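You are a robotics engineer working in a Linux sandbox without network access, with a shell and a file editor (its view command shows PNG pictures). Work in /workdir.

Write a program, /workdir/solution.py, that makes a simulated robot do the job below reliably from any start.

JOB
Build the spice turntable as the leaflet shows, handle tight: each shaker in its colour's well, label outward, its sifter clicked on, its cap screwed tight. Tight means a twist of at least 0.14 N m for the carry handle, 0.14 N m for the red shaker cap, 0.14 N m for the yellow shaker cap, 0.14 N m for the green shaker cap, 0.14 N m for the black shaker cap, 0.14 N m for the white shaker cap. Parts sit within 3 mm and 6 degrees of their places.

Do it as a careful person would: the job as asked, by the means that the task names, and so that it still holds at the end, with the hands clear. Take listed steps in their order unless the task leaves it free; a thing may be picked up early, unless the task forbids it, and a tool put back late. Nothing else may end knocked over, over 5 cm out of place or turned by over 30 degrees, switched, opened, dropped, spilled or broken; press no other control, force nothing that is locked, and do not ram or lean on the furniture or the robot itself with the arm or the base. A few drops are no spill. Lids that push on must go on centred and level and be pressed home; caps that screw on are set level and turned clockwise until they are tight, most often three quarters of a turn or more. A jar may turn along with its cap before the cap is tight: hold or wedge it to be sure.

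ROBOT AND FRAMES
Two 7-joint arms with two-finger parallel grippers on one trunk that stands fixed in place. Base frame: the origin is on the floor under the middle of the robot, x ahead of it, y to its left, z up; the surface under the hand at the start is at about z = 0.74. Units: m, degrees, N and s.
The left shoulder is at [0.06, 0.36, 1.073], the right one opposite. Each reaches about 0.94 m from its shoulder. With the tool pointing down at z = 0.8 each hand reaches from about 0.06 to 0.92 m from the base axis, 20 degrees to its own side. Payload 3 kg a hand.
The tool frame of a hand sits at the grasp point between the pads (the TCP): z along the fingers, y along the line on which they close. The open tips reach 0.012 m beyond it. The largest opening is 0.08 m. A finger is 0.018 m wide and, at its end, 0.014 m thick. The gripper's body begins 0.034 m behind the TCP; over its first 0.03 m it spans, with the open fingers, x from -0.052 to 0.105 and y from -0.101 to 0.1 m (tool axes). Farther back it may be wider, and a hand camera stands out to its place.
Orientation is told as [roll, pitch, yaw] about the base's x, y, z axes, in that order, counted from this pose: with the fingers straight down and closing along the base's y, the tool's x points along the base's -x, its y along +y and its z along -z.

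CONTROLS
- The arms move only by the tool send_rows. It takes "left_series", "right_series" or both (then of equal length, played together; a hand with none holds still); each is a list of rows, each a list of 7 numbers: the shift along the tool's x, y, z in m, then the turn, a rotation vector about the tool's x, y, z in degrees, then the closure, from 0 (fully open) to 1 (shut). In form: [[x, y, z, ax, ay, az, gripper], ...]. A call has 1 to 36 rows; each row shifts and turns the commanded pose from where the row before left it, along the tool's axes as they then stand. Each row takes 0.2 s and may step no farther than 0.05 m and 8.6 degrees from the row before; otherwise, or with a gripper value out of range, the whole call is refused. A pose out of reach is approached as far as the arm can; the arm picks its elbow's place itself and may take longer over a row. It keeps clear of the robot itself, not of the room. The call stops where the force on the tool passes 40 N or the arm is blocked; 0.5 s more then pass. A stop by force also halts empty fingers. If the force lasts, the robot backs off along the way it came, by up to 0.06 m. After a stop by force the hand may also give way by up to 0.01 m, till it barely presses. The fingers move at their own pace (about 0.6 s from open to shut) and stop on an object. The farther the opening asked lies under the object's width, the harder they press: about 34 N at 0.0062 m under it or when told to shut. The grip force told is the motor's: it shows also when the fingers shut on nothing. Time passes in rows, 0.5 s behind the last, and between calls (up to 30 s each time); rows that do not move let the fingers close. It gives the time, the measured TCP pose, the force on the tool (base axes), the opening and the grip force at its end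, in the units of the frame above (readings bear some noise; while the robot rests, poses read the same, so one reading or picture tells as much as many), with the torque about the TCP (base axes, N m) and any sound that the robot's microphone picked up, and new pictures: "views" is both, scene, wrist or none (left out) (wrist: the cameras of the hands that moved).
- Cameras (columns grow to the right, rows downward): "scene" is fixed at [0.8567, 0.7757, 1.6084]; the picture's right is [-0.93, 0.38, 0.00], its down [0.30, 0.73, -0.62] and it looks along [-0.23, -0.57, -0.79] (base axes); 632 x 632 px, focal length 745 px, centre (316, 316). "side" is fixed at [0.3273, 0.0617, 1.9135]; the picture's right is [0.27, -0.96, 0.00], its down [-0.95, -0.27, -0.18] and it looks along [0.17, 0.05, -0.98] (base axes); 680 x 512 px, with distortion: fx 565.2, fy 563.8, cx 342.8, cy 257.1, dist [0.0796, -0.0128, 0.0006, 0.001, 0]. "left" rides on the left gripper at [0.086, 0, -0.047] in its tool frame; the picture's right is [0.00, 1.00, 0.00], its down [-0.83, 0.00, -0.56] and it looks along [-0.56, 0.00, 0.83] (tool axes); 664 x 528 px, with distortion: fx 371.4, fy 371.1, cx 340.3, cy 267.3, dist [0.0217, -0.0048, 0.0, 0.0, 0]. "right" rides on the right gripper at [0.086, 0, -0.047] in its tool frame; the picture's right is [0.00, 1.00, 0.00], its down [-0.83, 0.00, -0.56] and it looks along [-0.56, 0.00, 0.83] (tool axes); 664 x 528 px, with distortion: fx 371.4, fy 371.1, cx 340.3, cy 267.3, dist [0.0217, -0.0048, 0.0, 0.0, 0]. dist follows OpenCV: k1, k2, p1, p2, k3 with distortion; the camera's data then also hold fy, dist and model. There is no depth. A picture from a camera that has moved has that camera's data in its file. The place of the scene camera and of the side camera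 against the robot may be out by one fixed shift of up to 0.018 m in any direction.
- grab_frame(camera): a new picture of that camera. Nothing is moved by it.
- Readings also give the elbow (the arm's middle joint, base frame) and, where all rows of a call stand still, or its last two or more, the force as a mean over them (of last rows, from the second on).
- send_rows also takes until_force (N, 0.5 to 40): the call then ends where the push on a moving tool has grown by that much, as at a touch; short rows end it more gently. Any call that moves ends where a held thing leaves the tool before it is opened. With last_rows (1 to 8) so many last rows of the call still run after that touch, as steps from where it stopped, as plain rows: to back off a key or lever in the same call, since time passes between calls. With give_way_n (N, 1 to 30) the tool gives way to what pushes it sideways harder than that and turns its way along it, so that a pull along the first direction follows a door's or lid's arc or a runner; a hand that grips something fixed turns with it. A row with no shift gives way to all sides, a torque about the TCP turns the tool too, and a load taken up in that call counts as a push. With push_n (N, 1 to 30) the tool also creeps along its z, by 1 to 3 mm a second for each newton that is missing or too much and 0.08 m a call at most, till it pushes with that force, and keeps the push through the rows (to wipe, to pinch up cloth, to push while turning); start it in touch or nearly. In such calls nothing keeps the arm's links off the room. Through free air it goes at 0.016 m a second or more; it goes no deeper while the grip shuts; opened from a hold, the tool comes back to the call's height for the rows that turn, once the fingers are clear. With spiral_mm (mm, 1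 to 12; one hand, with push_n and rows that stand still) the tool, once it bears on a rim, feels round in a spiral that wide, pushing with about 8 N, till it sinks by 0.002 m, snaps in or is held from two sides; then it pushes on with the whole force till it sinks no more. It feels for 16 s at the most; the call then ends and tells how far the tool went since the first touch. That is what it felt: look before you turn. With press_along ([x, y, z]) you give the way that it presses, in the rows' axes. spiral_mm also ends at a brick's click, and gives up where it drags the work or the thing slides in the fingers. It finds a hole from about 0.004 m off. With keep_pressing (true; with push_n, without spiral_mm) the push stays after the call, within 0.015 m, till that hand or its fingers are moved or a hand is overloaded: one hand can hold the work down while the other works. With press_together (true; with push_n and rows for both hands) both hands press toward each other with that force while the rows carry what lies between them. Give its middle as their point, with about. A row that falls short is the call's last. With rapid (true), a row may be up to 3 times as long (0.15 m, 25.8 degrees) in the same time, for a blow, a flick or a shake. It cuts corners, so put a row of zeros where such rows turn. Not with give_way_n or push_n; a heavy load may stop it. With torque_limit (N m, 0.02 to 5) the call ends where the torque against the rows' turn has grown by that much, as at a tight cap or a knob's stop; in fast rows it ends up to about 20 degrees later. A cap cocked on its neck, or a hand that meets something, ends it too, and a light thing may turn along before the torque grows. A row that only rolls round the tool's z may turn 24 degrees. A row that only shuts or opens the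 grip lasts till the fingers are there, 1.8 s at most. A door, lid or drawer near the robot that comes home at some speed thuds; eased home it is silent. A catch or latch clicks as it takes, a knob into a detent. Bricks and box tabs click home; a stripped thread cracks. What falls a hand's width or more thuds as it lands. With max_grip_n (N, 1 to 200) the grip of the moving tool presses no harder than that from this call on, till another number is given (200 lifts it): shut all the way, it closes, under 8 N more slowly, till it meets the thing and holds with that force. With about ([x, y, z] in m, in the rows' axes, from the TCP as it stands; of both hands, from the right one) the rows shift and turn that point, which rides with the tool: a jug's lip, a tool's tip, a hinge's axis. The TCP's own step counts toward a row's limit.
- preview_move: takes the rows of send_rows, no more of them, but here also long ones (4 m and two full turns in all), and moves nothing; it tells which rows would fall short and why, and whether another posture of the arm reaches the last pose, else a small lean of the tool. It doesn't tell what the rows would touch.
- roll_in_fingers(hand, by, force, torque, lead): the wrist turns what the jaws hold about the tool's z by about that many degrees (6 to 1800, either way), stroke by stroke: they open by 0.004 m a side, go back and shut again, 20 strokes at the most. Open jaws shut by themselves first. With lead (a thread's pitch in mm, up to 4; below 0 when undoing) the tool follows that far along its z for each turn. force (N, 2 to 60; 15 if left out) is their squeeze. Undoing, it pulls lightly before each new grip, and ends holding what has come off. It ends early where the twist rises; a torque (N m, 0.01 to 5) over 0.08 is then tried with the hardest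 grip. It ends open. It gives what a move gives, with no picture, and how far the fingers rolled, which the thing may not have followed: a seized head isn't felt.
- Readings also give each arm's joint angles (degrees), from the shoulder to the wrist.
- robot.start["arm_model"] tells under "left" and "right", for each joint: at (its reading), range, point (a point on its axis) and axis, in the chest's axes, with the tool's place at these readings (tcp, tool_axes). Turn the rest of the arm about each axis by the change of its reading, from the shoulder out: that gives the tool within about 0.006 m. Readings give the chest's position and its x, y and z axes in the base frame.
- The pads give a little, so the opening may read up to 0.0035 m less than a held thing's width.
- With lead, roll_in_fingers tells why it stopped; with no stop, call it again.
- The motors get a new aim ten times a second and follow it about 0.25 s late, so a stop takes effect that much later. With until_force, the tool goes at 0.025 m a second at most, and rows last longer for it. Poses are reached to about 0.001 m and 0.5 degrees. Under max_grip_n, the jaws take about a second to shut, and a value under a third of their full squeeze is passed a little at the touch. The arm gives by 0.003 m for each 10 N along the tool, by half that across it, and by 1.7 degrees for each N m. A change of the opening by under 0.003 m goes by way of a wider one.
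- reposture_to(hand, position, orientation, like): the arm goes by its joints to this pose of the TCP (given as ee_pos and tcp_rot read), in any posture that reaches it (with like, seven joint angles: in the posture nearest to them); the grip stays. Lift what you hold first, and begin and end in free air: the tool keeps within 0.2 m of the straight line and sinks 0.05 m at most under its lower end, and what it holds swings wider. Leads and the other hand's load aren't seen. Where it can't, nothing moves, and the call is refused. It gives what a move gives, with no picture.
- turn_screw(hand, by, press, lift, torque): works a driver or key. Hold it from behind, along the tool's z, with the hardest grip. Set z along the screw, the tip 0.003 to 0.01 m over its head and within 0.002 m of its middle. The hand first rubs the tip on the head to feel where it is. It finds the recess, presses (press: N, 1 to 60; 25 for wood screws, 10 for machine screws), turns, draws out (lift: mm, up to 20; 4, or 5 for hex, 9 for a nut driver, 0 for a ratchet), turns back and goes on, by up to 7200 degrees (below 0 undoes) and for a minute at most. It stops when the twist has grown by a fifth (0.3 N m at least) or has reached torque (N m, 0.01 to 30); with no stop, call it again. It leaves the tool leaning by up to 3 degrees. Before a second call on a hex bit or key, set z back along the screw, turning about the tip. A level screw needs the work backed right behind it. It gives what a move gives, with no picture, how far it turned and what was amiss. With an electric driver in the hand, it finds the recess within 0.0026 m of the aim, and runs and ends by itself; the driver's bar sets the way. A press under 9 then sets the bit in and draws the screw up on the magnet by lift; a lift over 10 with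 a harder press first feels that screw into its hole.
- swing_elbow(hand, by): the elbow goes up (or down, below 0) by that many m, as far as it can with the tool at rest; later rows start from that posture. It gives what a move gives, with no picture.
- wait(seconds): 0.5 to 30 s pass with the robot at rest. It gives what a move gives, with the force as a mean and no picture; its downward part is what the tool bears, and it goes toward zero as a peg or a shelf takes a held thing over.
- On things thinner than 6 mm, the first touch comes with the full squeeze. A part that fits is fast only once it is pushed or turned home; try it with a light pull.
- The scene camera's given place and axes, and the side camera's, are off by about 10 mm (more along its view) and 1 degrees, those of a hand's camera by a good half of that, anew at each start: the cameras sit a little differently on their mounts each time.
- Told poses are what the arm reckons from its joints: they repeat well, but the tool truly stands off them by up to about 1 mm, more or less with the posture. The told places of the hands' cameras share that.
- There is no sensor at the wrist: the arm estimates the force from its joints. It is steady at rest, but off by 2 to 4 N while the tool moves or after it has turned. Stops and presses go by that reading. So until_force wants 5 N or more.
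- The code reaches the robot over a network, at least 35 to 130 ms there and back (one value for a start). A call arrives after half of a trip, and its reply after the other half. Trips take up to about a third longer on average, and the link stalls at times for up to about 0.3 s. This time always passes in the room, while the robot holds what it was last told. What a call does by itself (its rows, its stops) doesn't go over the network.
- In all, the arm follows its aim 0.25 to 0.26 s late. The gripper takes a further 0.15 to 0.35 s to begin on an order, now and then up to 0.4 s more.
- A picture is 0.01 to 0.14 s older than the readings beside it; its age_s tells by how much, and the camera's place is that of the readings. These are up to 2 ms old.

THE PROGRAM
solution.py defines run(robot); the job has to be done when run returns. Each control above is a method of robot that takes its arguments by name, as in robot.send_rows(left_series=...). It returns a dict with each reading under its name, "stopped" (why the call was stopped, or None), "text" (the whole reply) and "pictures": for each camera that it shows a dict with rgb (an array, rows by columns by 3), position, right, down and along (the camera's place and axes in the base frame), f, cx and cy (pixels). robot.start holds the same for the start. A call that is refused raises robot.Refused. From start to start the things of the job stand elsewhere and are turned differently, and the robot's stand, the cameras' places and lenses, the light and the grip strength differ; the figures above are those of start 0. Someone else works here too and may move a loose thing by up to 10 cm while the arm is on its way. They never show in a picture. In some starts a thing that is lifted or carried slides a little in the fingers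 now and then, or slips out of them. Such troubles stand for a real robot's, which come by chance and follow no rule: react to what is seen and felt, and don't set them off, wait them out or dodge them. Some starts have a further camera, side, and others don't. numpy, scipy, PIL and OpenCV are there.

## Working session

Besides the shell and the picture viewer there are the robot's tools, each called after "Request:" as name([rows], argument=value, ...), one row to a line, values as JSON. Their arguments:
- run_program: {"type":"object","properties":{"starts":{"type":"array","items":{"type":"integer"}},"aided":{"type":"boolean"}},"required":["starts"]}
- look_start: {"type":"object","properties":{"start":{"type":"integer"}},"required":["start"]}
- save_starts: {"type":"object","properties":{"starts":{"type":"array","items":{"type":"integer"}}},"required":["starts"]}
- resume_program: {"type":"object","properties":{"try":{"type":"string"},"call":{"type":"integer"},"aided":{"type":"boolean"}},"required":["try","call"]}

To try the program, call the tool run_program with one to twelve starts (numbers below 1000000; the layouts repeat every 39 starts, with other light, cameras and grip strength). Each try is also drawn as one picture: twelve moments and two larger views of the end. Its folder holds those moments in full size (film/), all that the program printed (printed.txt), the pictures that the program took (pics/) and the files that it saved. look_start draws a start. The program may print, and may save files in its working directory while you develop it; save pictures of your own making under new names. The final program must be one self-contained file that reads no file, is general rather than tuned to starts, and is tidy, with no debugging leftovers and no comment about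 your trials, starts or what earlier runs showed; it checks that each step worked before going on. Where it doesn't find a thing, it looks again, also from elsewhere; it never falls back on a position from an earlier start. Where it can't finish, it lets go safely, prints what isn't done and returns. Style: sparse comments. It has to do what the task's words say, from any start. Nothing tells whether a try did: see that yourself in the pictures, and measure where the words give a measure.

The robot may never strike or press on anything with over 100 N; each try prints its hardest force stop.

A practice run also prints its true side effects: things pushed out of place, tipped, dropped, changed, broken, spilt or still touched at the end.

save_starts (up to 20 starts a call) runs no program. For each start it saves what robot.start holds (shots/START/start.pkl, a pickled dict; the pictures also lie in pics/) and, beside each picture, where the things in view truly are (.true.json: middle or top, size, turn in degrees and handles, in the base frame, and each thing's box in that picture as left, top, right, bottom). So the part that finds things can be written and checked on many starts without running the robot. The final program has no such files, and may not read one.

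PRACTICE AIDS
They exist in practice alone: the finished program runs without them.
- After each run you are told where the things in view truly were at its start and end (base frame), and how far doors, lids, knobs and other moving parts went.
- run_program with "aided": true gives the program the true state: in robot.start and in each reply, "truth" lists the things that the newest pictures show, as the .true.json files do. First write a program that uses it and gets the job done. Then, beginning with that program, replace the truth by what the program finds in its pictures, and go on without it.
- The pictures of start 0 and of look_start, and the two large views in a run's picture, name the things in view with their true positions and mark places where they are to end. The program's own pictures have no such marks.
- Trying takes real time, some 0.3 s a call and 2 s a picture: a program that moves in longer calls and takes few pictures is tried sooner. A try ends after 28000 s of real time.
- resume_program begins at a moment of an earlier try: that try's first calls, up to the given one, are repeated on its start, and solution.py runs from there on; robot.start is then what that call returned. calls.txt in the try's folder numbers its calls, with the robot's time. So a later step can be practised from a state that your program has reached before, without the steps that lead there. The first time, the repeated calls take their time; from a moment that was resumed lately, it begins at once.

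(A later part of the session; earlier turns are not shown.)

Request:
run_program(starts=[24,25,26,59,60,61,62,66,67], aided=true)

```text
start 24: the program ran to its end; ended at 1601 s after 1416 calls; force stops 0; side effects: none; picture: runs/046_start24/film.png
truly, at the start (base frame, m): turntable foot middle [0.69, 0.22, 0.784], turned -90.0 degrees; bearing ring middle [0.469, 0.256, 0.751], turned -75.0 degrees; turntable deck middle [0.637, 0.568, 0.766], turned -147.0 degrees; chili shaker middle [0.525, -0.063, 0.793], turned 168.0 degrees; mustard shaker middle [0.546, 0.294, 0.793], turned -11.0 degrees; dill shaker middle [0.579, 0.104, 0.793], turned -29.0 degrees; pepper shaker middle [0.66, 0.386, 0.793], turned -156.0 degrees; garlic shaker middle [0.641, -0.153, 0.793], turned 65.0 degrees; red sifter middle [0.595, -0.035, 0.756], turned -110.0 degrees; red shaker cap middle [0.736, -0.026, 0.762], turned -70.0 degrees; yellow sifter middle [0.455, 0.112, 0.744], turned -98.0 degrees; yellow shaker cap middle [0.79, -0.191, 0.75], turned -155.0 degrees; green sifter middle [0.408, -0.122, 0.744], turned 173.0 degrees; green shaker cap middle [0.807, -0.106, 0.757], turned -177.0 degrees; black sifter middle [0.386, -0.011, 0.744], turned -105.0 degrees; black shaker cap middle [0.52, 0.023, 0.762], turned 132.0 degrees
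truly, at the end (base frame, m): turntable foot middle [0.691, 0.221, 0.784], turned -90.0 degrees; bearing ring middle [0.691, 0.221, 0.774], turned -95.0 degrees; turntable deck middle [0.691, 0.221, 0.793], turned 164.0 degrees; chili shaker middle [0.707, 0.281, 0.827], turned 162.0 degrees; mustard shaker middle [0.639, 0.256, 0.827], turned -126.0 degrees; dill shaker middle [0.642, 0.183, 0.827], turned -54.0 degrees; pepper shaker middle [0.712, 0.163, 0.827], turned 18.0 degrees; garlic shaker middle [0.753, 0.223, 0.827], turned 90.0 degrees; red sifter middle [0.707, 0.281, 0.866], turned -96.0 degrees; red shaker cap middle [0.707, 0.281, 0.864], turned -125.0 degrees; yellow sifter middle [0.639, 0.256, 0.867], turned -37.0 degrees; yellow shaker cap middle [0.639, 0.256, 0.864], turned 145.0 degrees; green sifter middle [0.642, 0.183, 0.867], turned -160.0 degrees; green shaker cap middle [0.642, 0.183, 0.864], turned -170.0 degrees; black sifter middle [0.712, 0.163, 0.867], turned -93.0 degrees; black shaker cap middle [0.712, 0.163, 0.864], turned 86.0 degrees
The turntable is built.
sim 1601.0 real 3561 cpu 142 calls 1416

start 25: the program ran to its end; ended at 1247 s after 1044 calls; force stops 0; side effects: none; picture: runs/046_start25/film.png
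truly, at the start (base frame, m): turntable foot middle [0.69, 0.17, 0.784], turned -90.0 degrees; bearing ring middle [0.74, 0.305, 0.756], turned -90.0 degrees; turntable deck middle [0.638, 0.504, 0.766], turned 124.0 degrees; chili shaker middle [0.533, 0.177, 0.793], turned 98.0 degrees; mustard shaker middle [0.414, 0.177, 0.761], turned -79.0 degrees; dill shaker middle [0.606, -0.074, 0.793], turned 176.0 degrees; pepper shaker middle [0.507, 0.103, 0.793], turned -95.0 degrees; garlic shaker middle [0.703, -0.253, 0.781], turned -113.0 degrees; red sifter middle [0.598, 0.047, 0.756], turned 133.0 degrees; red shaker cap middle [0.818, -0.115, 0.75], turned -179.0 degrees; yellow sifter middle [0.622, -0.143, 0.756], turned -72.0 degrees; yellow shaker cap middle [0.826, -0.215, 0.75], turned -57.0 degrees; green sifter middle [0.427, -0.153, 0.744], turned -90.0 degrees; green shaker cap middle [0.757, -0.028, 0.762], turned 126.0 degrees; black sifter middle [0.517, -0.006, 0.756], turned 117.0 degrees; black shaker cap middle [0.682, -0.154, 0.762], turned -173.0 degrees
truly, at the end (base frame, m): turntable foot middle [0.69, 0.17, 0.784], turned -90.0 degrees; bearing ring middle [0.689, 0.169, 0.774], turned -89.0 degrees; turntable deck middle [0.689, 0.17, 0.793], turned 79.0 degrees; chili shaker middle [0.75, 0.158, 0.827], turned 77.0 degrees; mustard shaker middle [0.72, 0.225, 0.827], turned 149.0 degrees; dill shaker middle [0.647, 0.216, 0.827], turned -139.0 degrees; pepper shaker middle [0.633, 0.144, 0.827], turned -67.0 degrees; garlic shaker middle [0.697, 0.109, 0.827], turned 5.0 degrees; red sifter middle [0.75, 0.158, 0.867], turned 119.0 degrees; red shaker cap middle [0.75, 0.158, 0.864], turned -158.0 degrees; yellow sifter middle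 [0.72, 0.225, 0.867], turned -85.0 degrees; yellow shaker cap middle [0.72, 0.225, 0.864], turned -47.0 degrees; green sifter middle [0.647, 0.216, 0.867], turned -58.0 degrees; green shaker cap middle [0.647, 0.216, 0.864], turned 113.0 degrees; black sifter middle [0.633, 0.144, 0.867], turned 91.0 degrees; black shaker cap middle [0.633, 0.144, 0.864], turned 133.0 degrees
The turntable is built.
sim 1247.1 real 2461 cpu 84 calls 1044

start 26: the program ran to its end; ended at 1265 s after 1093 calls; force stops 0; side effects: none; picture: runs/046_start26/film.png
truly, at the start (base frame, m): turntable foot middle [0.74, 0.07, 0.784], turned -90.0 degrees; bearing ring middle [0.509, 0.177, 0.744], turned 94.0 degrees; turntable deck middle [0.667, 0.393, 0.766], turned -36.0 degrees; chili shaker middle [0.616, 0.031, 0.793], turned 116.0 degrees; mustard shaker middle [0.453, 0.005, 0.768], turned -87.0 degrees; dill shaker middle [0.514, -0.113, 0.781], turned 14.0 degrees; pepper shaker middle [0.624, 0.112, 0.793], turned 89.0 degrees; garlic shaker middle [0.664, -0.112, 0.793], turned -120.0 degrees; red sifter middle [0.575, -0.359, 0.744], turned -73.0 degrees; red shaker cap middle [0.847, -0.36, 0.75], turned -27.0 degrees; yellow sifter middle [0.902, -0.242, 0.744], turned 112.0 degrees; yellow shaker cap middle [0.523, -0.27, 0.757], turned -177.0 degrees; green sifter middle [0.757, -0.195, 0.756], turned -62.0 degrees; green shaker cap middle [0.522, 0.096, 0.756], turned -114.0 degrees; black sifter middle [0.585, -0.061, 0.756], turned 38.0 degrees; black shaker cap middle [0.751, -0.069, 0.762], turned 37.0 degrees
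truly, at the end (base frame, m): turntable foot middle [0.743, 0.073, 0.784], turned -93.0 degrees; bearing ring middle [0.744, 0.072, 0.774], turned 55.0 degrees; turntable deck middle [0.744, 0.073, 0.793], turned 58.0 degrees; chili shaker middle [0.797, 0.04, 0.827], turned 57.0 degrees; mustard shaker middle [0.792, 0.113, 0.827], turned 129.0 degrees; dill shaker middle [0.721, 0.131, 0.827], turned -159.0 degrees; pepper shaker middle [0.682, 0.069, 0.827], turned -87.0 degrees; garlic shaker middle [0.729, 0.013, 0.827], turned -17.0 degrees; red sifter middle [0.797, 0.04, 0.867], turned -146.0 degrees; red shaker cap middle [0.797, 0.04, 0.864], turned -91.0 degrees; yellow sifter middle [0.792, 0.113, 0.867], turned -66.0 degrees; yellow shaker cap middle [0.792, 0.113, 0.864], turned 159.0 degrees; green sifter middle [0.721, 0.131, 0.867], turned -166.0 degrees; green shaker cap middle [0.721, 0.131, 0.864], turned 13.0 degrees; black sifter middle [0.682, 0.069, 0.867], turned 3.0 degrees; black shaker cap middle [0.682, 0.069, 0.864], turned -43.0 degrees
The turntable is built.
sim 1265.3 real 2451 cpu 82 calls 1093

start 59: the program ran to its end; ended at 1383 s after 1236 calls; force stops 0; side effects: caddy deck was dropped, not set down; caddy post was dropped, not set down; picture: runs/046_start59/film.png
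truly, at the start (base frame, m): turntable foot middle [0.69, 0.22, 0.784], turned -90.0 degrees; bearing ring middle [0.74, 0.355, 0.756], turned -90.0 degrees; turntable deck middle [0.685, 0.498, 0.766], turned -90.0 degrees; chili shaker middle [0.563, 0.177, 0.793], turned -96.0 degrees; mustard shaker middle [0.459, 0.156, 0.781], turned -175.0 degrees; dill shaker middle [0.649, -0.022, 0.793], turned 16.0 degrees; pepper shaker middle [0.517, 0.419, 0.793], turned 96.0 degrees; garlic shaker middle [0.714, 0.099, 0.793], turned 74.0 degrees; red sifter middle [0.761, -0.031, 0.756], turned 111.0 degrees; red shaker cap middle [0.824, -0.103, 0.75], turned 44.0 degrees; yellow sifter middle [0.581, 0.122, 0.756], turned 1.0 degrees; yellow shaker cap middle [0.439, 0.036, 0.75], turned -123.0 degrees; green sifter middle [0.43, -0.085, 0.744], turned 133.0 degrees; green shaker cap middle [0.624, 0.332, 0.762], turned -97.0 degrees; black sifter middle [0.553, -0.223, 0.744], turned 167.0 degrees; black shaker cap middle [0.652, -0.118, 0.762], turned -12.0 degrees
truly, at the end (base frame, m): turntable foot middle [0.691, 0.22, 0.784], turned -90.0 degrees; bearing ring middle [0.691, 0.22, 0.774], turned -17.0 degrees; turntable deck middle [0.691, 0.22, 0.793], turned -141.0 degrees; chili shaker middle [0.652, 0.269, 0.827], turned -144.0 degrees; mustard shaker middle [0.633, 0.198, 0.827], turned -72.0 degrees; dill shaker middle [0.694, 0.158, 0.827], turned 1.0 degrees; pepper shaker middle [0.75, 0.203, 0.827], turned 74.0 degrees; garlic shaker middle [0.725, 0.272, 0.827], turned 144.0 degrees; red sifter middle [0.652, 0.269, 0.867], turned 121.0 degrees; red shaker cap middle [0.652, 0.269, 0.864], turned 55.0 degrees; yellow sifter middle [0.633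, 0.198, 0.867], turned -38.0 degrees; yellow shaker cap middle [0.633, 0.198, 0.864], turned 126.0 degrees; green sifter middle [0.694, 0.158, 0.867], turned 141.0 degrees; green shaker cap middle [0.694, 0.158, 0.864], turned -45.0 degrees; black shaker cap middle [0.75, 0.203, 0.864], turned -42.0 degrees; white shaker cap middle [0.725, 0.272, 0.864], turned -11.0 degrees
The turntable is built.
sim 1382.6 real 2732 cpu 146 calls 1236

start 60: the program ran to its end; ended at 1586 s after 1290 calls; force stops 0; side effects: shaker garlic was dropped, not set down; shaker chili was dropped, not set down; shaker dill was dropped, not set down; shaker pepper was dropped, not set down; shaker mustard was dropped, not set down; picture: runs/046_start60/film.png
truly, at the start (base frame, m): turntable foot middle [0.69, 0.12, 0.784], turned -90.0 degrees; bearing ring middle [0.514, 0.313, 0.756], turned -143.0 degrees; turntable deck middle [0.708, 0.492, 0.766], turned 49.0 degrees; chili shaker middle [0.578, -0.154, 0.793], turned 170.0 degrees; mustard shaker middle [0.522, 0.006, 0.793], turned -180.0 degrees; dill shaker middle [0.447, -0.061, 0.781], turned 166.0 degrees; pepper shaker middle [0.45, 0.157, 0.781], turned 123.0 degrees; garlic shaker middle [0.601, -0.296, 0.781], turned -40.0 degrees; red sifter middle [0.934, -0.241, 0.744], turned 41.0 degrees; red shaker cap middle [0.593, -0.002, 0.762], turned 178.0 degrees; yellow sifter middle [0.865, -0.165, 0.744], turned -154.0 degrees; yellow shaker cap middle [0.597, -0.075, 0.762], turned -100.0 degrees; green sifter middle [0.507, -0.174, 0.756], turned -166.0 degrees; green shaker cap middle [0.437, 0.009, 0.75], turned 128.0 degrees; black sifter middle [0.762, -0.104, 0.756], turned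 -36.0 degrees; black shaker cap middle [0.733, -0.324, 0.75], turned -84.0 degrees
truly, at the end (base frame, m): turntable foot middle [0.686, 0.119, 0.784], turned -92.0 degrees; bearing ring middle [0.686, 0.119, 0.774], turned -101.0 degrees; turntable deck middle [0.685, 0.12, 0.793], turned -5.0 degrees; chili shaker middle [0.68, 0.058, 0.827], turned -7.0 degrees; mustard shaker middle [0.742, 0.096, 0.827], turned 65.0 degrees; dill shaker middle [0.726, 0.167, 0.827], turned 138.0 degrees; pepper shaker middle [0.654, 0.173, 0.827], turned -150.0 degrees; garlic shaker middle [0.625, 0.106, 0.827], turned -78.0 degrees; red sifter middle [0.68, 0.058, 0.867], turned -28.0 degrees; red shaker cap middle [0.68, 0.058, 0.864], turned -10.0 degrees; yellow sifter middle [0.742, 0.096, 0.867], turned -116.0 degrees; yellow shaker cap middle [0.742, 0.096, 0.864], turned -135.0 degrees; green sifter middle [0.726, 0.167, 0.867], turned -159.0 degrees; green shaker cap middle [0.726, 0.167, 0.864], turned 62.0 degrees; black sifter middle [0.654, 0.173, 0.867], turned 31.0 degrees; black shaker cap middle [0.654, 0.173, 0.864], turned -137.0 degrees
The turntable is built.
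sim 1585.9 real 3026 cpu 163 calls 1290

start 61: the program ran to its end; ended at 1393 s after 1170 calls; force stops 0; side effects: none; picture: runs/046_start61/film.png
truly, at the start (base frame, m): turntable foot middle [0.69, 0.17, 0.784], turned -90.0 degrees; bearing ring middle [0.74, 0.305, 0.756], turned -90.0 degrees; turntable deck middle [0.685, 0.448, 0.766], turned -90.0 degrees; chili shaker middle [0.537, 0.379, 0.793], turned 91.0 degrees; mustard shaker middle [0.461, 0.197, 0.781], turned -53.0 degrees; dill shaker middle [0.541, 0.048, 0.793], turned 0.0 degrees; pepper shaker middle [0.565, 0.198, 0.793], turned -66.0 degrees; garlic shaker middle [0.678, -0.037, 0.793], turned 27.0 degrees; red sifter middle [0.766, -0.092, 0.756], turned 101.0 degrees; red shaker cap middle [0.813, -0.149, 0.75], turned -86.0 degrees; yellow sifter middle [0.463, 0.311, 0.744], turned -145.0 degrees; yellow shaker cap middle [0.811, -0.237, 0.75], turned 98.0 degrees; green sifter middle [0.405, 0.019, 0.744], turned -88.0 degrees; green shaker cap middle [0.59, -0.083, 0.762], turned -129.0 degrees; black sifter middle [0.662, -0.216, 0.753], turned 151.0 degrees; black shaker cap middle [0.596, -0.187, 0.762], turned -67.0 degrees
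truly, at the end (base frame, m): turntable foot middle [0.69, 0.177, 0.784], turned -93.0 degrees; bearing ring middle [0.691, 0.177, 0.774], turned -111.0 degrees; turntable deck middle [0.69, 0.177, 0.793], turned -144.0 degrees; chili shaker middle [0.653, 0.227, 0.827], turned -146.0 degrees; mustard shaker middle [0.631, 0.158, 0.827], turned -74.0 degrees; dill shaker middle [0.69, 0.115, 0.827], turned -2.0 degrees; pepper shaker middle [0.749, 0.158, 0.827], turned 71.0 degrees; garlic shaker middle [0.726, 0.227, 0.827], turned 142.0 degrees; red sifter middle [0.653, 0.227, 0.867], turned 150.0 degrees; red shaker cap middle [0.653, 0.227, 0.864], turned 171.0 degrees; yellow sifter middle [0.631, 0.158, 0.867], turned -176.0 degrees; yellow shaker cap middle [0.631, 0.158, 0.864], turned -90.0 degrees; green sifter middle [0.69, 0.115, 0.867], turned -83.0 degrees; green shaker cap middle [0.69, 0.115, 0.864], turned 172.0 degrees; black sifter middle [0.749, 0.158, 0.867], turned -179.0 degrees; black shaker cap middle [0.749, 0.158, 0.864], turned -99.0 degrees
The turntable is built.
sim 1392.7 real 2702 cpu 104 calls 1170

start 62: the program ran to its end; ended at 1388 s after 1204 calls; force stops 0; side effects: none; picture: runs/046_start62/film.png
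truly, at the start (base frame, m): turntable foot middle [0.69, 0.12, 0.784], turned -90.0 degrees; bearing ring middle [0.721, 0.246, 0.756], turned -64.0 degrees; turntable deck middle [0.642, 0.441, 0.766], turned -22.0 degrees; chili shaker middle [0.654, 0.005, 0.793], turned -18.0 degrees; mustard shaker middle [0.414, 0.2, 0.761], turned 112.0 degrees; dill shaker middle [0.553, -0.182, 0.793], turned 61.0 degrees; pepper shaker middle [0.539, 0.188, 0.793], turned -73.0 degrees; garlic shaker middle [0.445, 0.043, 0.781], turned 84.0 degrees; red sifter middle [0.765, -0.077, 0.756], turned -123.0 degrees; red shaker cap middle [0.813, -0.242, 0.75], turned -27.0 degrees; yellow sifter middle [0.75, -0.004, 0.756], turned 3.0 degrees; yellow shaker cap middle [0.84, -0.148, 0.75], turned -98.0 degrees; green sifter middle [0.585, -0.305, 0.744], turned 20.0 degrees; green shaker cap middle [0.565, -0.09, 0.762], turned 99.0 degrees; black sifter middle [0.647, -0.068, 0.756], turned 29.0 degrees; black shaker cap middle [0.744, -0.288, 0.75], turned 151.0 degrees
truly, at the end (base frame, m): turntable foot middle [0.691, 0.122, 0.784], turned -91.0 degrees; turntable deck middle [0.691, 0.122, 0.793], turned -61.0 degrees; chili shaker middle [0.637, 0.093, 0.827], turned -63.0 degrees; mustard shaker middle [0.702, 0.061, 0.827], turned 8.0 degrees; dill shaker middle [0.752, 0.114, 0.827], turned 80.0 degrees; pepper shaker middle [0.717, 0.178, 0.827], turned 152.0 degrees; garlic shaker middle [0.646, 0.165, 0.827], turned -135.0 degrees; red sifter middle [0.637, 0.093, 0.867], turned 175.0 degrees; red shaker cap middle [0.637, 0.093, 0.864], turned -27.0 degrees; yellow sifter middle [0.702, 0.061, 0.867], turned 72.0 degrees; yellow shaker cap middle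 [0.702, 0.061, 0.864], turned -85.0 degrees; green sifter middle [0.752, 0.114, 0.867], turned 28.0 degrees; green shaker cap middle [0.752, 0.114, 0.864], turned 75.0 degrees; black sifter middle [0.717, 0.178, 0.867], turned 10.0 degrees; black shaker cap middle [0.717, 0.178, 0.864], turned 130.0 degrees; white sifter middle [0.646, 0.165, 0.867], turned -68.0 degrees
The turntable is built.
sim 1387.7 real 2619 cpu 89 calls 1204

start 66: the program ran to its end; ended at 2060 s after 1676 calls; force stops 0; side effects: none; picture: runs/046_start66/film.png
truly, at the start (base frame, m): turntable foot middle [0.79, 0.07, 0.784], turned -90.0 degrees; bearing ring middle [0.84, 0.205, 0.756], turned -90.0 degrees; turntable deck middle [0.73, 0.363, 0.766], turned 171.0 degrees; chili shaker middle [0.832, -0.089, 0.793], turned 22.0 degrees; mustard shaker middle [0.614, 0.126, 0.793], turned 53.0 degrees; dill shaker middle [0.517, -0.3, 0.761], turned -174.0 degrees; pepper shaker middle [0.544, 0.168, 0.781], turned 83.0 degrees; garlic shaker middle [0.512, -0.18, 0.761], turned -67.0 degrees; red sifter middle [0.539, -0.084, 0.744], turned 75.0 degrees; red shaker cap middle [0.919, -0.224, 0.75], turned 99.0 degrees; yellow sifter middle [0.707, -0.095, 0.756], turned -43.0 degrees; yellow shaker cap middle [0.675, -0.182, 0.762], turned 121.0 degrees; green sifter middle [0.674, 0.009, 0.756], turned -9.0 degrees; green shaker cap middle [0.832, -0.161, 0.762], turned 59.0 degrees; black sifter middle [0.694, -0.378, 0.744], turned -78.0 degrees; black shaker cap middle [0.833, -0.27, 0.762], turned 138.0 degrees
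truly, at the end (base frame, m): turntable foot middle [0.789, 0.069, 0.784], turned -90.0 degrees; bearing ring middle [0.788, 0.068, 0.774], turned 171.0 degrees; turntable deck middle [0.788, 0.069, 0.793], turned 32.0 degrees; chili shaker middle [0.82, 0.016, 0.827], turned 32.0 degrees; mustard shaker middle [0.848, 0.084, 0.827], turned 103.0 degrees; dill shaker middle [0.792, 0.131, 0.827], turned 175.0 degrees; pepper shaker middle [0.73, 0.092, 0.827], turned -111.0 degrees; garlic shaker middle [0.748, 0.021, 0.827], turned -41.0 degrees; red sifter middle [0.82, 0.016, 0.867], turned -87.0 degrees; red shaker cap middle [0.82, 0.016, 0.864], turned 86.0 degrees; yellow sifter middle [0.848, 0.084, 0.867], turned -6.0 degrees; yellow shaker cap middle [0.848, 0.084, 0.864], turned -91.0 degrees; green sifter middle [0.792, 0.131, 0.867], turned -131.0 degrees; green shaker cap middle [0.792, 0.131, 0.864], turned 48.0 degrees; black shaker cap middle [0.73, 0.092, 0.864], turned -155.0 degrees; white sifter middle [0.748, 0.021, 0.867], turned 139.0 degrees
The turntable is built.
sim 2060.3 real 3809 cpu 136 calls 1676

start 67: the program ran to its end; ended at 1603 s after 1431 calls; force stops 0; side effects: shaker garlic was dropped, not set down; shaker pepper was dropped, not set down; shaker chili was dropped, not set down; shaker mustard was dropped, not set down; shaker dill was dropped, not set down; picture: runs/046_start67/film.png
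truly, at the start (base frame, m): turntable foot middle [0.681, 0.15, 0.784], turned 1.0 degrees; bearing ring middle [0.642, 0.296, 0.756], turned -155.0 degrees; turntable deck middle [0.644, 0.523, 0.766], turned 18.0 degrees; chili shaker middle [0.509, 0.082, 0.793], turned 5.0 degrees; mustard shaker middle [0.459, 0.144, 0.781], turned 98.0 degrees; dill shaker middle [0.538, -0.113, 0.793], turned 157.0 degrees; pepper shaker middle [0.412, 0.333, 0.761], turned -169.0 degrees; garlic shaker middle [0.627, -0.083, 0.793], turned -174.0 degrees; red sifter middle [0.612, -0.266, 0.744], turned -18.0 degrees; red shaker cap middle [0.46, -0.023, 0.75], turned -29.0 degrees; yellow sifter middle [0.697, -0.188, 0.756], turned 169.0 degrees; yellow shaker cap middle [0.537, -0.239, 0.75], turned -4.0 degrees; green sifter middle [0.438, -0.1, 0.744], turned 134.0 degrees; green shaker cap middle [0.728, 0.013, 0.762], turned 17.0 degrees; black sifter middle [0.868, -0.223, 0.744], turned -145.0 degrees; black shaker cap middle [0.787, -0.1, 0.762], turned -62.0 degrees
truly, at the end (base frame, m): turntable foot middle [0.682, 0.149, 0.784], turned 1.0 degrees; bearing ring middle [0.682, 0.149, 0.774], turned -158.0 degrees; turntable deck middle [0.683, 0.149, 0.793], turned -32.0 degrees; chili shaker middle [0.65, 0.096, 0.827], turned -34.0 degrees; mustard shaker middle [0.723, 0.102, 0.827], turned 38.0 degrees; dill shaker middle [0.74, 0.173, 0.827], turned 110.0 degrees; pepper shaker middle [0.678, 0.211, 0.827], turned -178.0 degrees; garlic shaker middle [0.622, 0.164, 0.827], turned -106.0 degrees; red sifter middle [0.65, 0.096, 0.867], turned 1.0 degrees; red shaker cap middle [0.65, 0.096, 0.864], turned -77.0 degrees; yellow sifter middle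 [0.723, 0.102, 0.867], turned -164.0 degrees; yellow shaker cap middle [0.723, 0.102, 0.864], turned -33.0 degrees; green sifter middle [0.74, 0.173, 0.867], turned 146.0 degrees; green shaker cap middle [0.74, 0.173, 0.864], turned 132.0 degrees; black sifter middle [0.678, 0.211, 0.867], turned -89.0 degrees; black shaker cap middle [0.678, 0.211, 0.864], turned -96.0 degrees
The turntable is built.
sim 1602.8 real 3146 cpu 120 calls 1431
```

```bash
cd /workdir && ls && wc -l src/* && grep -E "TROUBLE|HEARD|CLINGS|SLID" runs/046_start2[456]/log.txt | cut -c1-200 | head -60; cat mk.py
```

```text
ba0.py
cal0.npy
dev.py
ed.py
exp.txt
inject.py
lg.sh
lib0.py
m1.py
m2.py
m3.py
margins.py
meas.py
mk.py
mont.py
pics
runs
shots
shots.py
solution.py
src
src_044
src_045
start0
stats.py
t1.py
t10.py
t11.py
t12.py
t13.py
t14.py
t2.py
t2b.py
t3.py
t4.py
t5.py
t6.py
t7.py
t8.py
t9.py
v
  108 src/a_base.py
  177 src/b_shapes.py
  235 src/d_see.py
  194 src/e_scene.py
  222 src/f_hand.py
  152 src/g_plan.py
  358 src/h_work.py
  393 src/i_build.py
   46 src/z_debug.py
 1885 total
runs/046_start24/log.txt:551 577    HEARD ['heard: pop']
runs/046_start24/log.txt:1352 1530 TROUBLE the handle did not get tight
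runs/046_start25/log.txt:149 159 TROUBLE the ring was not where it should be
runs/046_start25/log.txt:201 207   hold deck [-0.0 0.0 0.2] [-0.3 0.3 1.8] [ 0.1 -0.2  0.1] 0.89 0.87 true-seen ('[-0.1 0.2 -0.0]', 0) SLID
runs/046_start25/log.txt:912 1039   hold red cap [-0.2 0.5 0.1] [-0.1 -0.6 3.3] [ 0.  0. -0.] 0.86 0.85 true-seen ('[-0.1 0.0 -0.5]', 0) SLID
runs/046_start26/log.txt:774 819   let go [-0.0 -1.1 3.0] 0.88 ('[-1.2 0.1 -0.5]', 0) CLINGS
import glob,sys
a=sys.argv[1:]
s=''.join(open(f).read() for f in sorted(glob.glob('/workdir/src/[a-y]_*.py')))
if a==['final']: s=''.join(l for l in s.splitlines(True) if not l.rstrip().endswith('#D')).replace('#F ','')
else: s+=open('/workdir/src/z_debug.py').read()+'RESUME = %r\n'%('/workdir/runs/%s/state_%s.pkl'%tuple(a) if a else None)
open('/workdir/solution.py','w').write(s); compile(s,'s','exec'); print(len(s.splitlines()),'lines')
```

```bash
cd /workdir && python3 margins.py 046 2>&1 | tail -40 | cut -c1-220
```

```text
base shaker 46 med 0.55 | 0.44(046:62@500) 0.48(046:24@572) 0.48(046:60@769)
base sifter 45 med 0.84 | 0.72(046:67@1264) 0.75(046:24@1022) 0.75(046:67@857)
confirm cap 258 med 0.89 | 0.25(046:67@941) 0.65(046:66@1388) 0.69(046:66@1093)
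confirm deck 33 med 0.82 | 0.75(046:24@247) 0.77(046:59@413) 0.78(046:24@250)
confirm foot 25 med 0.68 | 0.51(046:67@138) 0.60(046:24@212) 0.60(046:62@185)
confirm handle 45 med 0.74 | 0.49(046:66@1540) 0.57(046:62@1096) 0.59(046:25@941)
confirm ring 40 med 0.87 | 0.80(046:25@162) 0.83(046:59@313) 0.83(046:62@192)
confirm shaker 255 med 0.58 | 0.38(046:67@235) 0.39(046:26@269) 0.39(046:67@440)
confirm sifter 246 med 0.9 | 0.71(046:67@570) 0.72(046:61@648) 0.74(046:25@438)
follow cap 210 med 0.88 | 0.53(046:61@1038) 0.67(046:26@835) 0.70(046:24@1136)
follow deck 9 med 0.85 | 0.80(046:26@231) 0.80(046:60@153) 0.82(046:67@191)
follow handle 96 med 0.79 | 0.67(046:62@1158) 0.67(046:62@1172) 0.71(046:24@1377)
follow ring 9 med 0.89 | 0.87(046:61@190) 0.87(046:67@163) 0.88(046:24@237)
follow shaker 45 med 0.55 | 0.46(046:66@556) 0.48(046:60@495) 0.49(046:66@438)
follow sifter 45 med 0.9 | 0.82(046:26@600) 0.85(046:26@640) 0.86(046:67@614)
follow -dz cap 210 med 0.5 | -0.30(046:66@1355) -0.20(046:24@993) -0.20(046:25@842)
follow -dz deck 9 med -1.4 | -1.70(046:59@431) -1.70(046:66@340) -1.50(046:61@218)
follow -dz handle 96 med -1.3 | -1.80(046:66@1610) -1.80(046:66@1636) -1.70(046:24@1294)
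follow -dz ring 9 med -1.1 | -1.70(046:59@331) -1.40(046:66@312) -1.20(046:60@125)
follow -dz shaker 45 med -0.4 | -1.50(046:66@502) -1.30(046:61@252) -1.10(046:62@297)
follow -dz sifter 45 med 0.1 | -0.50(046:61@550) -0.40(046:60@751) -0.30(046:26@464)
found board 9 med 0.63 | 0.52(046:24@204) 0.58(046:62@124) 0.59(046:25@94)
found cap 45 med 0.76 | 0.64(046:24@204) 0.68(046:62@124) 0.69(046:59@126)
found deck 9 med 0.72 | 0.65(046:24@204) 0.67(046:67@108) 0.69(046:62@124)
found foot 9 med 0.61 | 0.60(046:24@204) 0.60(046:25@94) 0.60(046:62@124)
found handle 9 med 0.71 | 0.64(046:25@94) 0.65(046:24@204) 0.66(046:61@110)
found leaflet 9 med 0.87 | 0.60(046:66@122) 0.61(046:59@126) 0.86(046:24@204)
found ring 9 med 0.82 | 0.72(046:24@204) 0.79(046:60@94) 0.80(046:26@94)
found shaker 45 med 0.49 | 0.38(046:24@204) 0.45(046:24@204) 0.45(046:59@126)
found sifter 45 med 0.76 | 0.62(046:59@126) 0.62(046:62@124) 0.63(046:26@94)
hold cap 80 med 0.97 | 0.77(046:62@667) 0.79(046:67@1006) 0.81(046:62@604)
hold deck 9 med 0.99 | 0.80(046:66@333) 0.98(046:25@201) 0.99(046:24@258)
hold handle 12 med 0.98 | 0.93(046:24@1223) 0.93(046:61@1057) 0.93(046:67@1330)
hold ring 9 med 0.96 | 0.91(046:26@196) 0.94(046:24@230) 0.94(046:60@118)
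hold shaker 68 med 0.98 | 0.78(046:60@488) 0.81(046:66@549) 0.83(046:59@533)
hold sifter 84 med 0.99 | 0.77(046:25@534) 0.80(046:26@592) 0.80(046:60@743)
inspect cap 45 med 0.71 | 0.66(046:67@1416) 0.67(046:59@1221) 0.67(046:67@1416)
inspect handle 9 med 0.63 | 0.53(046:24@1401) 0.54(046:67@1416) 0.61(046:60@1275)
inspect -dz cap 45 med 0.1 | -0.50(046:26@1078) -0.40(046:26@1078) -0.40(046:26@1078)
inspect -dz handle 9 med -0.2 | -0.70(046:60@1275) -0.60(046:26@1078) -0.30(046:59@1221)
```

```bash
cd /workdir && sed -n '535,560p;1290,1420p' runs/046_start24/log.txt | cut -c1-170
```

```text
1135 1239   stroke to 48 turned 119 twist 0.09 True 
1136 1239   follow [0.3 -0.8 -0.8] white cap [0.752 0.234 0.868] tilt 0 match 0.70
1142 1248   let go [0.1 0.2 4.3] 0.76 None 
1142 1248   stroke to 67 turned 187 twist 0.00 False 
1143 1248   follow [-0.5 -0.5 -0.3] white cap [0.752 0.233 0.868] tilt 0 match 0.76
1149 1255   let go [0.5 -0.6 5.0] 0.75 None 
1150 1256   stroke to 47 turned 223 twist 0.02 True 
1151 1256   follow [-0.4 -0.3 -0.7] white cap [0.752 0.233 0.867] tilt 0 match 0.74
1157 1266   let go [-0.1 1.0 4.4] 0.71 None 
1157 1266   stroke to 57 turned 301 twist 0.00 False 
1158 1266   follow [0.2 0.1 -0.3] white cap [0.753 0.234 0.867] tilt 0 match 0.72
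1164 1273   let go [0.3 -0.3 4.9] 0.73 None 
1165 1274   stroke to 47 turned 337 twist 0.10 True 
1166 1274   follow [-0.3 -0.6 -0.5] white cap [0.752 0.233 0.866] tilt 0 match 0.75
1172 1283   let go [-0.2 0.1 4.8] 0.78 None 
1172 1283   stroke to 67 turned 405 twist 0.00 False 
1173 1283   follow [-0.2 -0.5 -0.1] white cap [0.752 0.232 0.866] tilt 0 match 0.77
1179 1291   let go [-0.2 0.1 5.3] 0.78 None 
1180 1292   stroke to 47 turned 441 twist -0.02 True 
1181 1292   follow [-0.2 -0.7 -0.5] white cap [0.752 0.232 0.865] tilt 0 match 0.78
1187 1301   let go [-0.0 0.3 5.0] 0.76 None 
1187 1301   stroke to 61 turned 515 twist 0.00 False 
1188 1301   follow [0.0 -0.3 -0.6] white cap [0.753 0.232 0.865] tilt 0 match 0.75
1194 1309   let go [0.2 -0.4 5.4] 0.79 None 
1195 1310   stroke to 46 turned 550 twist 0.26 True 
1196 1310   follow [-0.0 -3.5 -0.9] white cap [0.753 0.228 0.864] tilt 0 match 0.80
```

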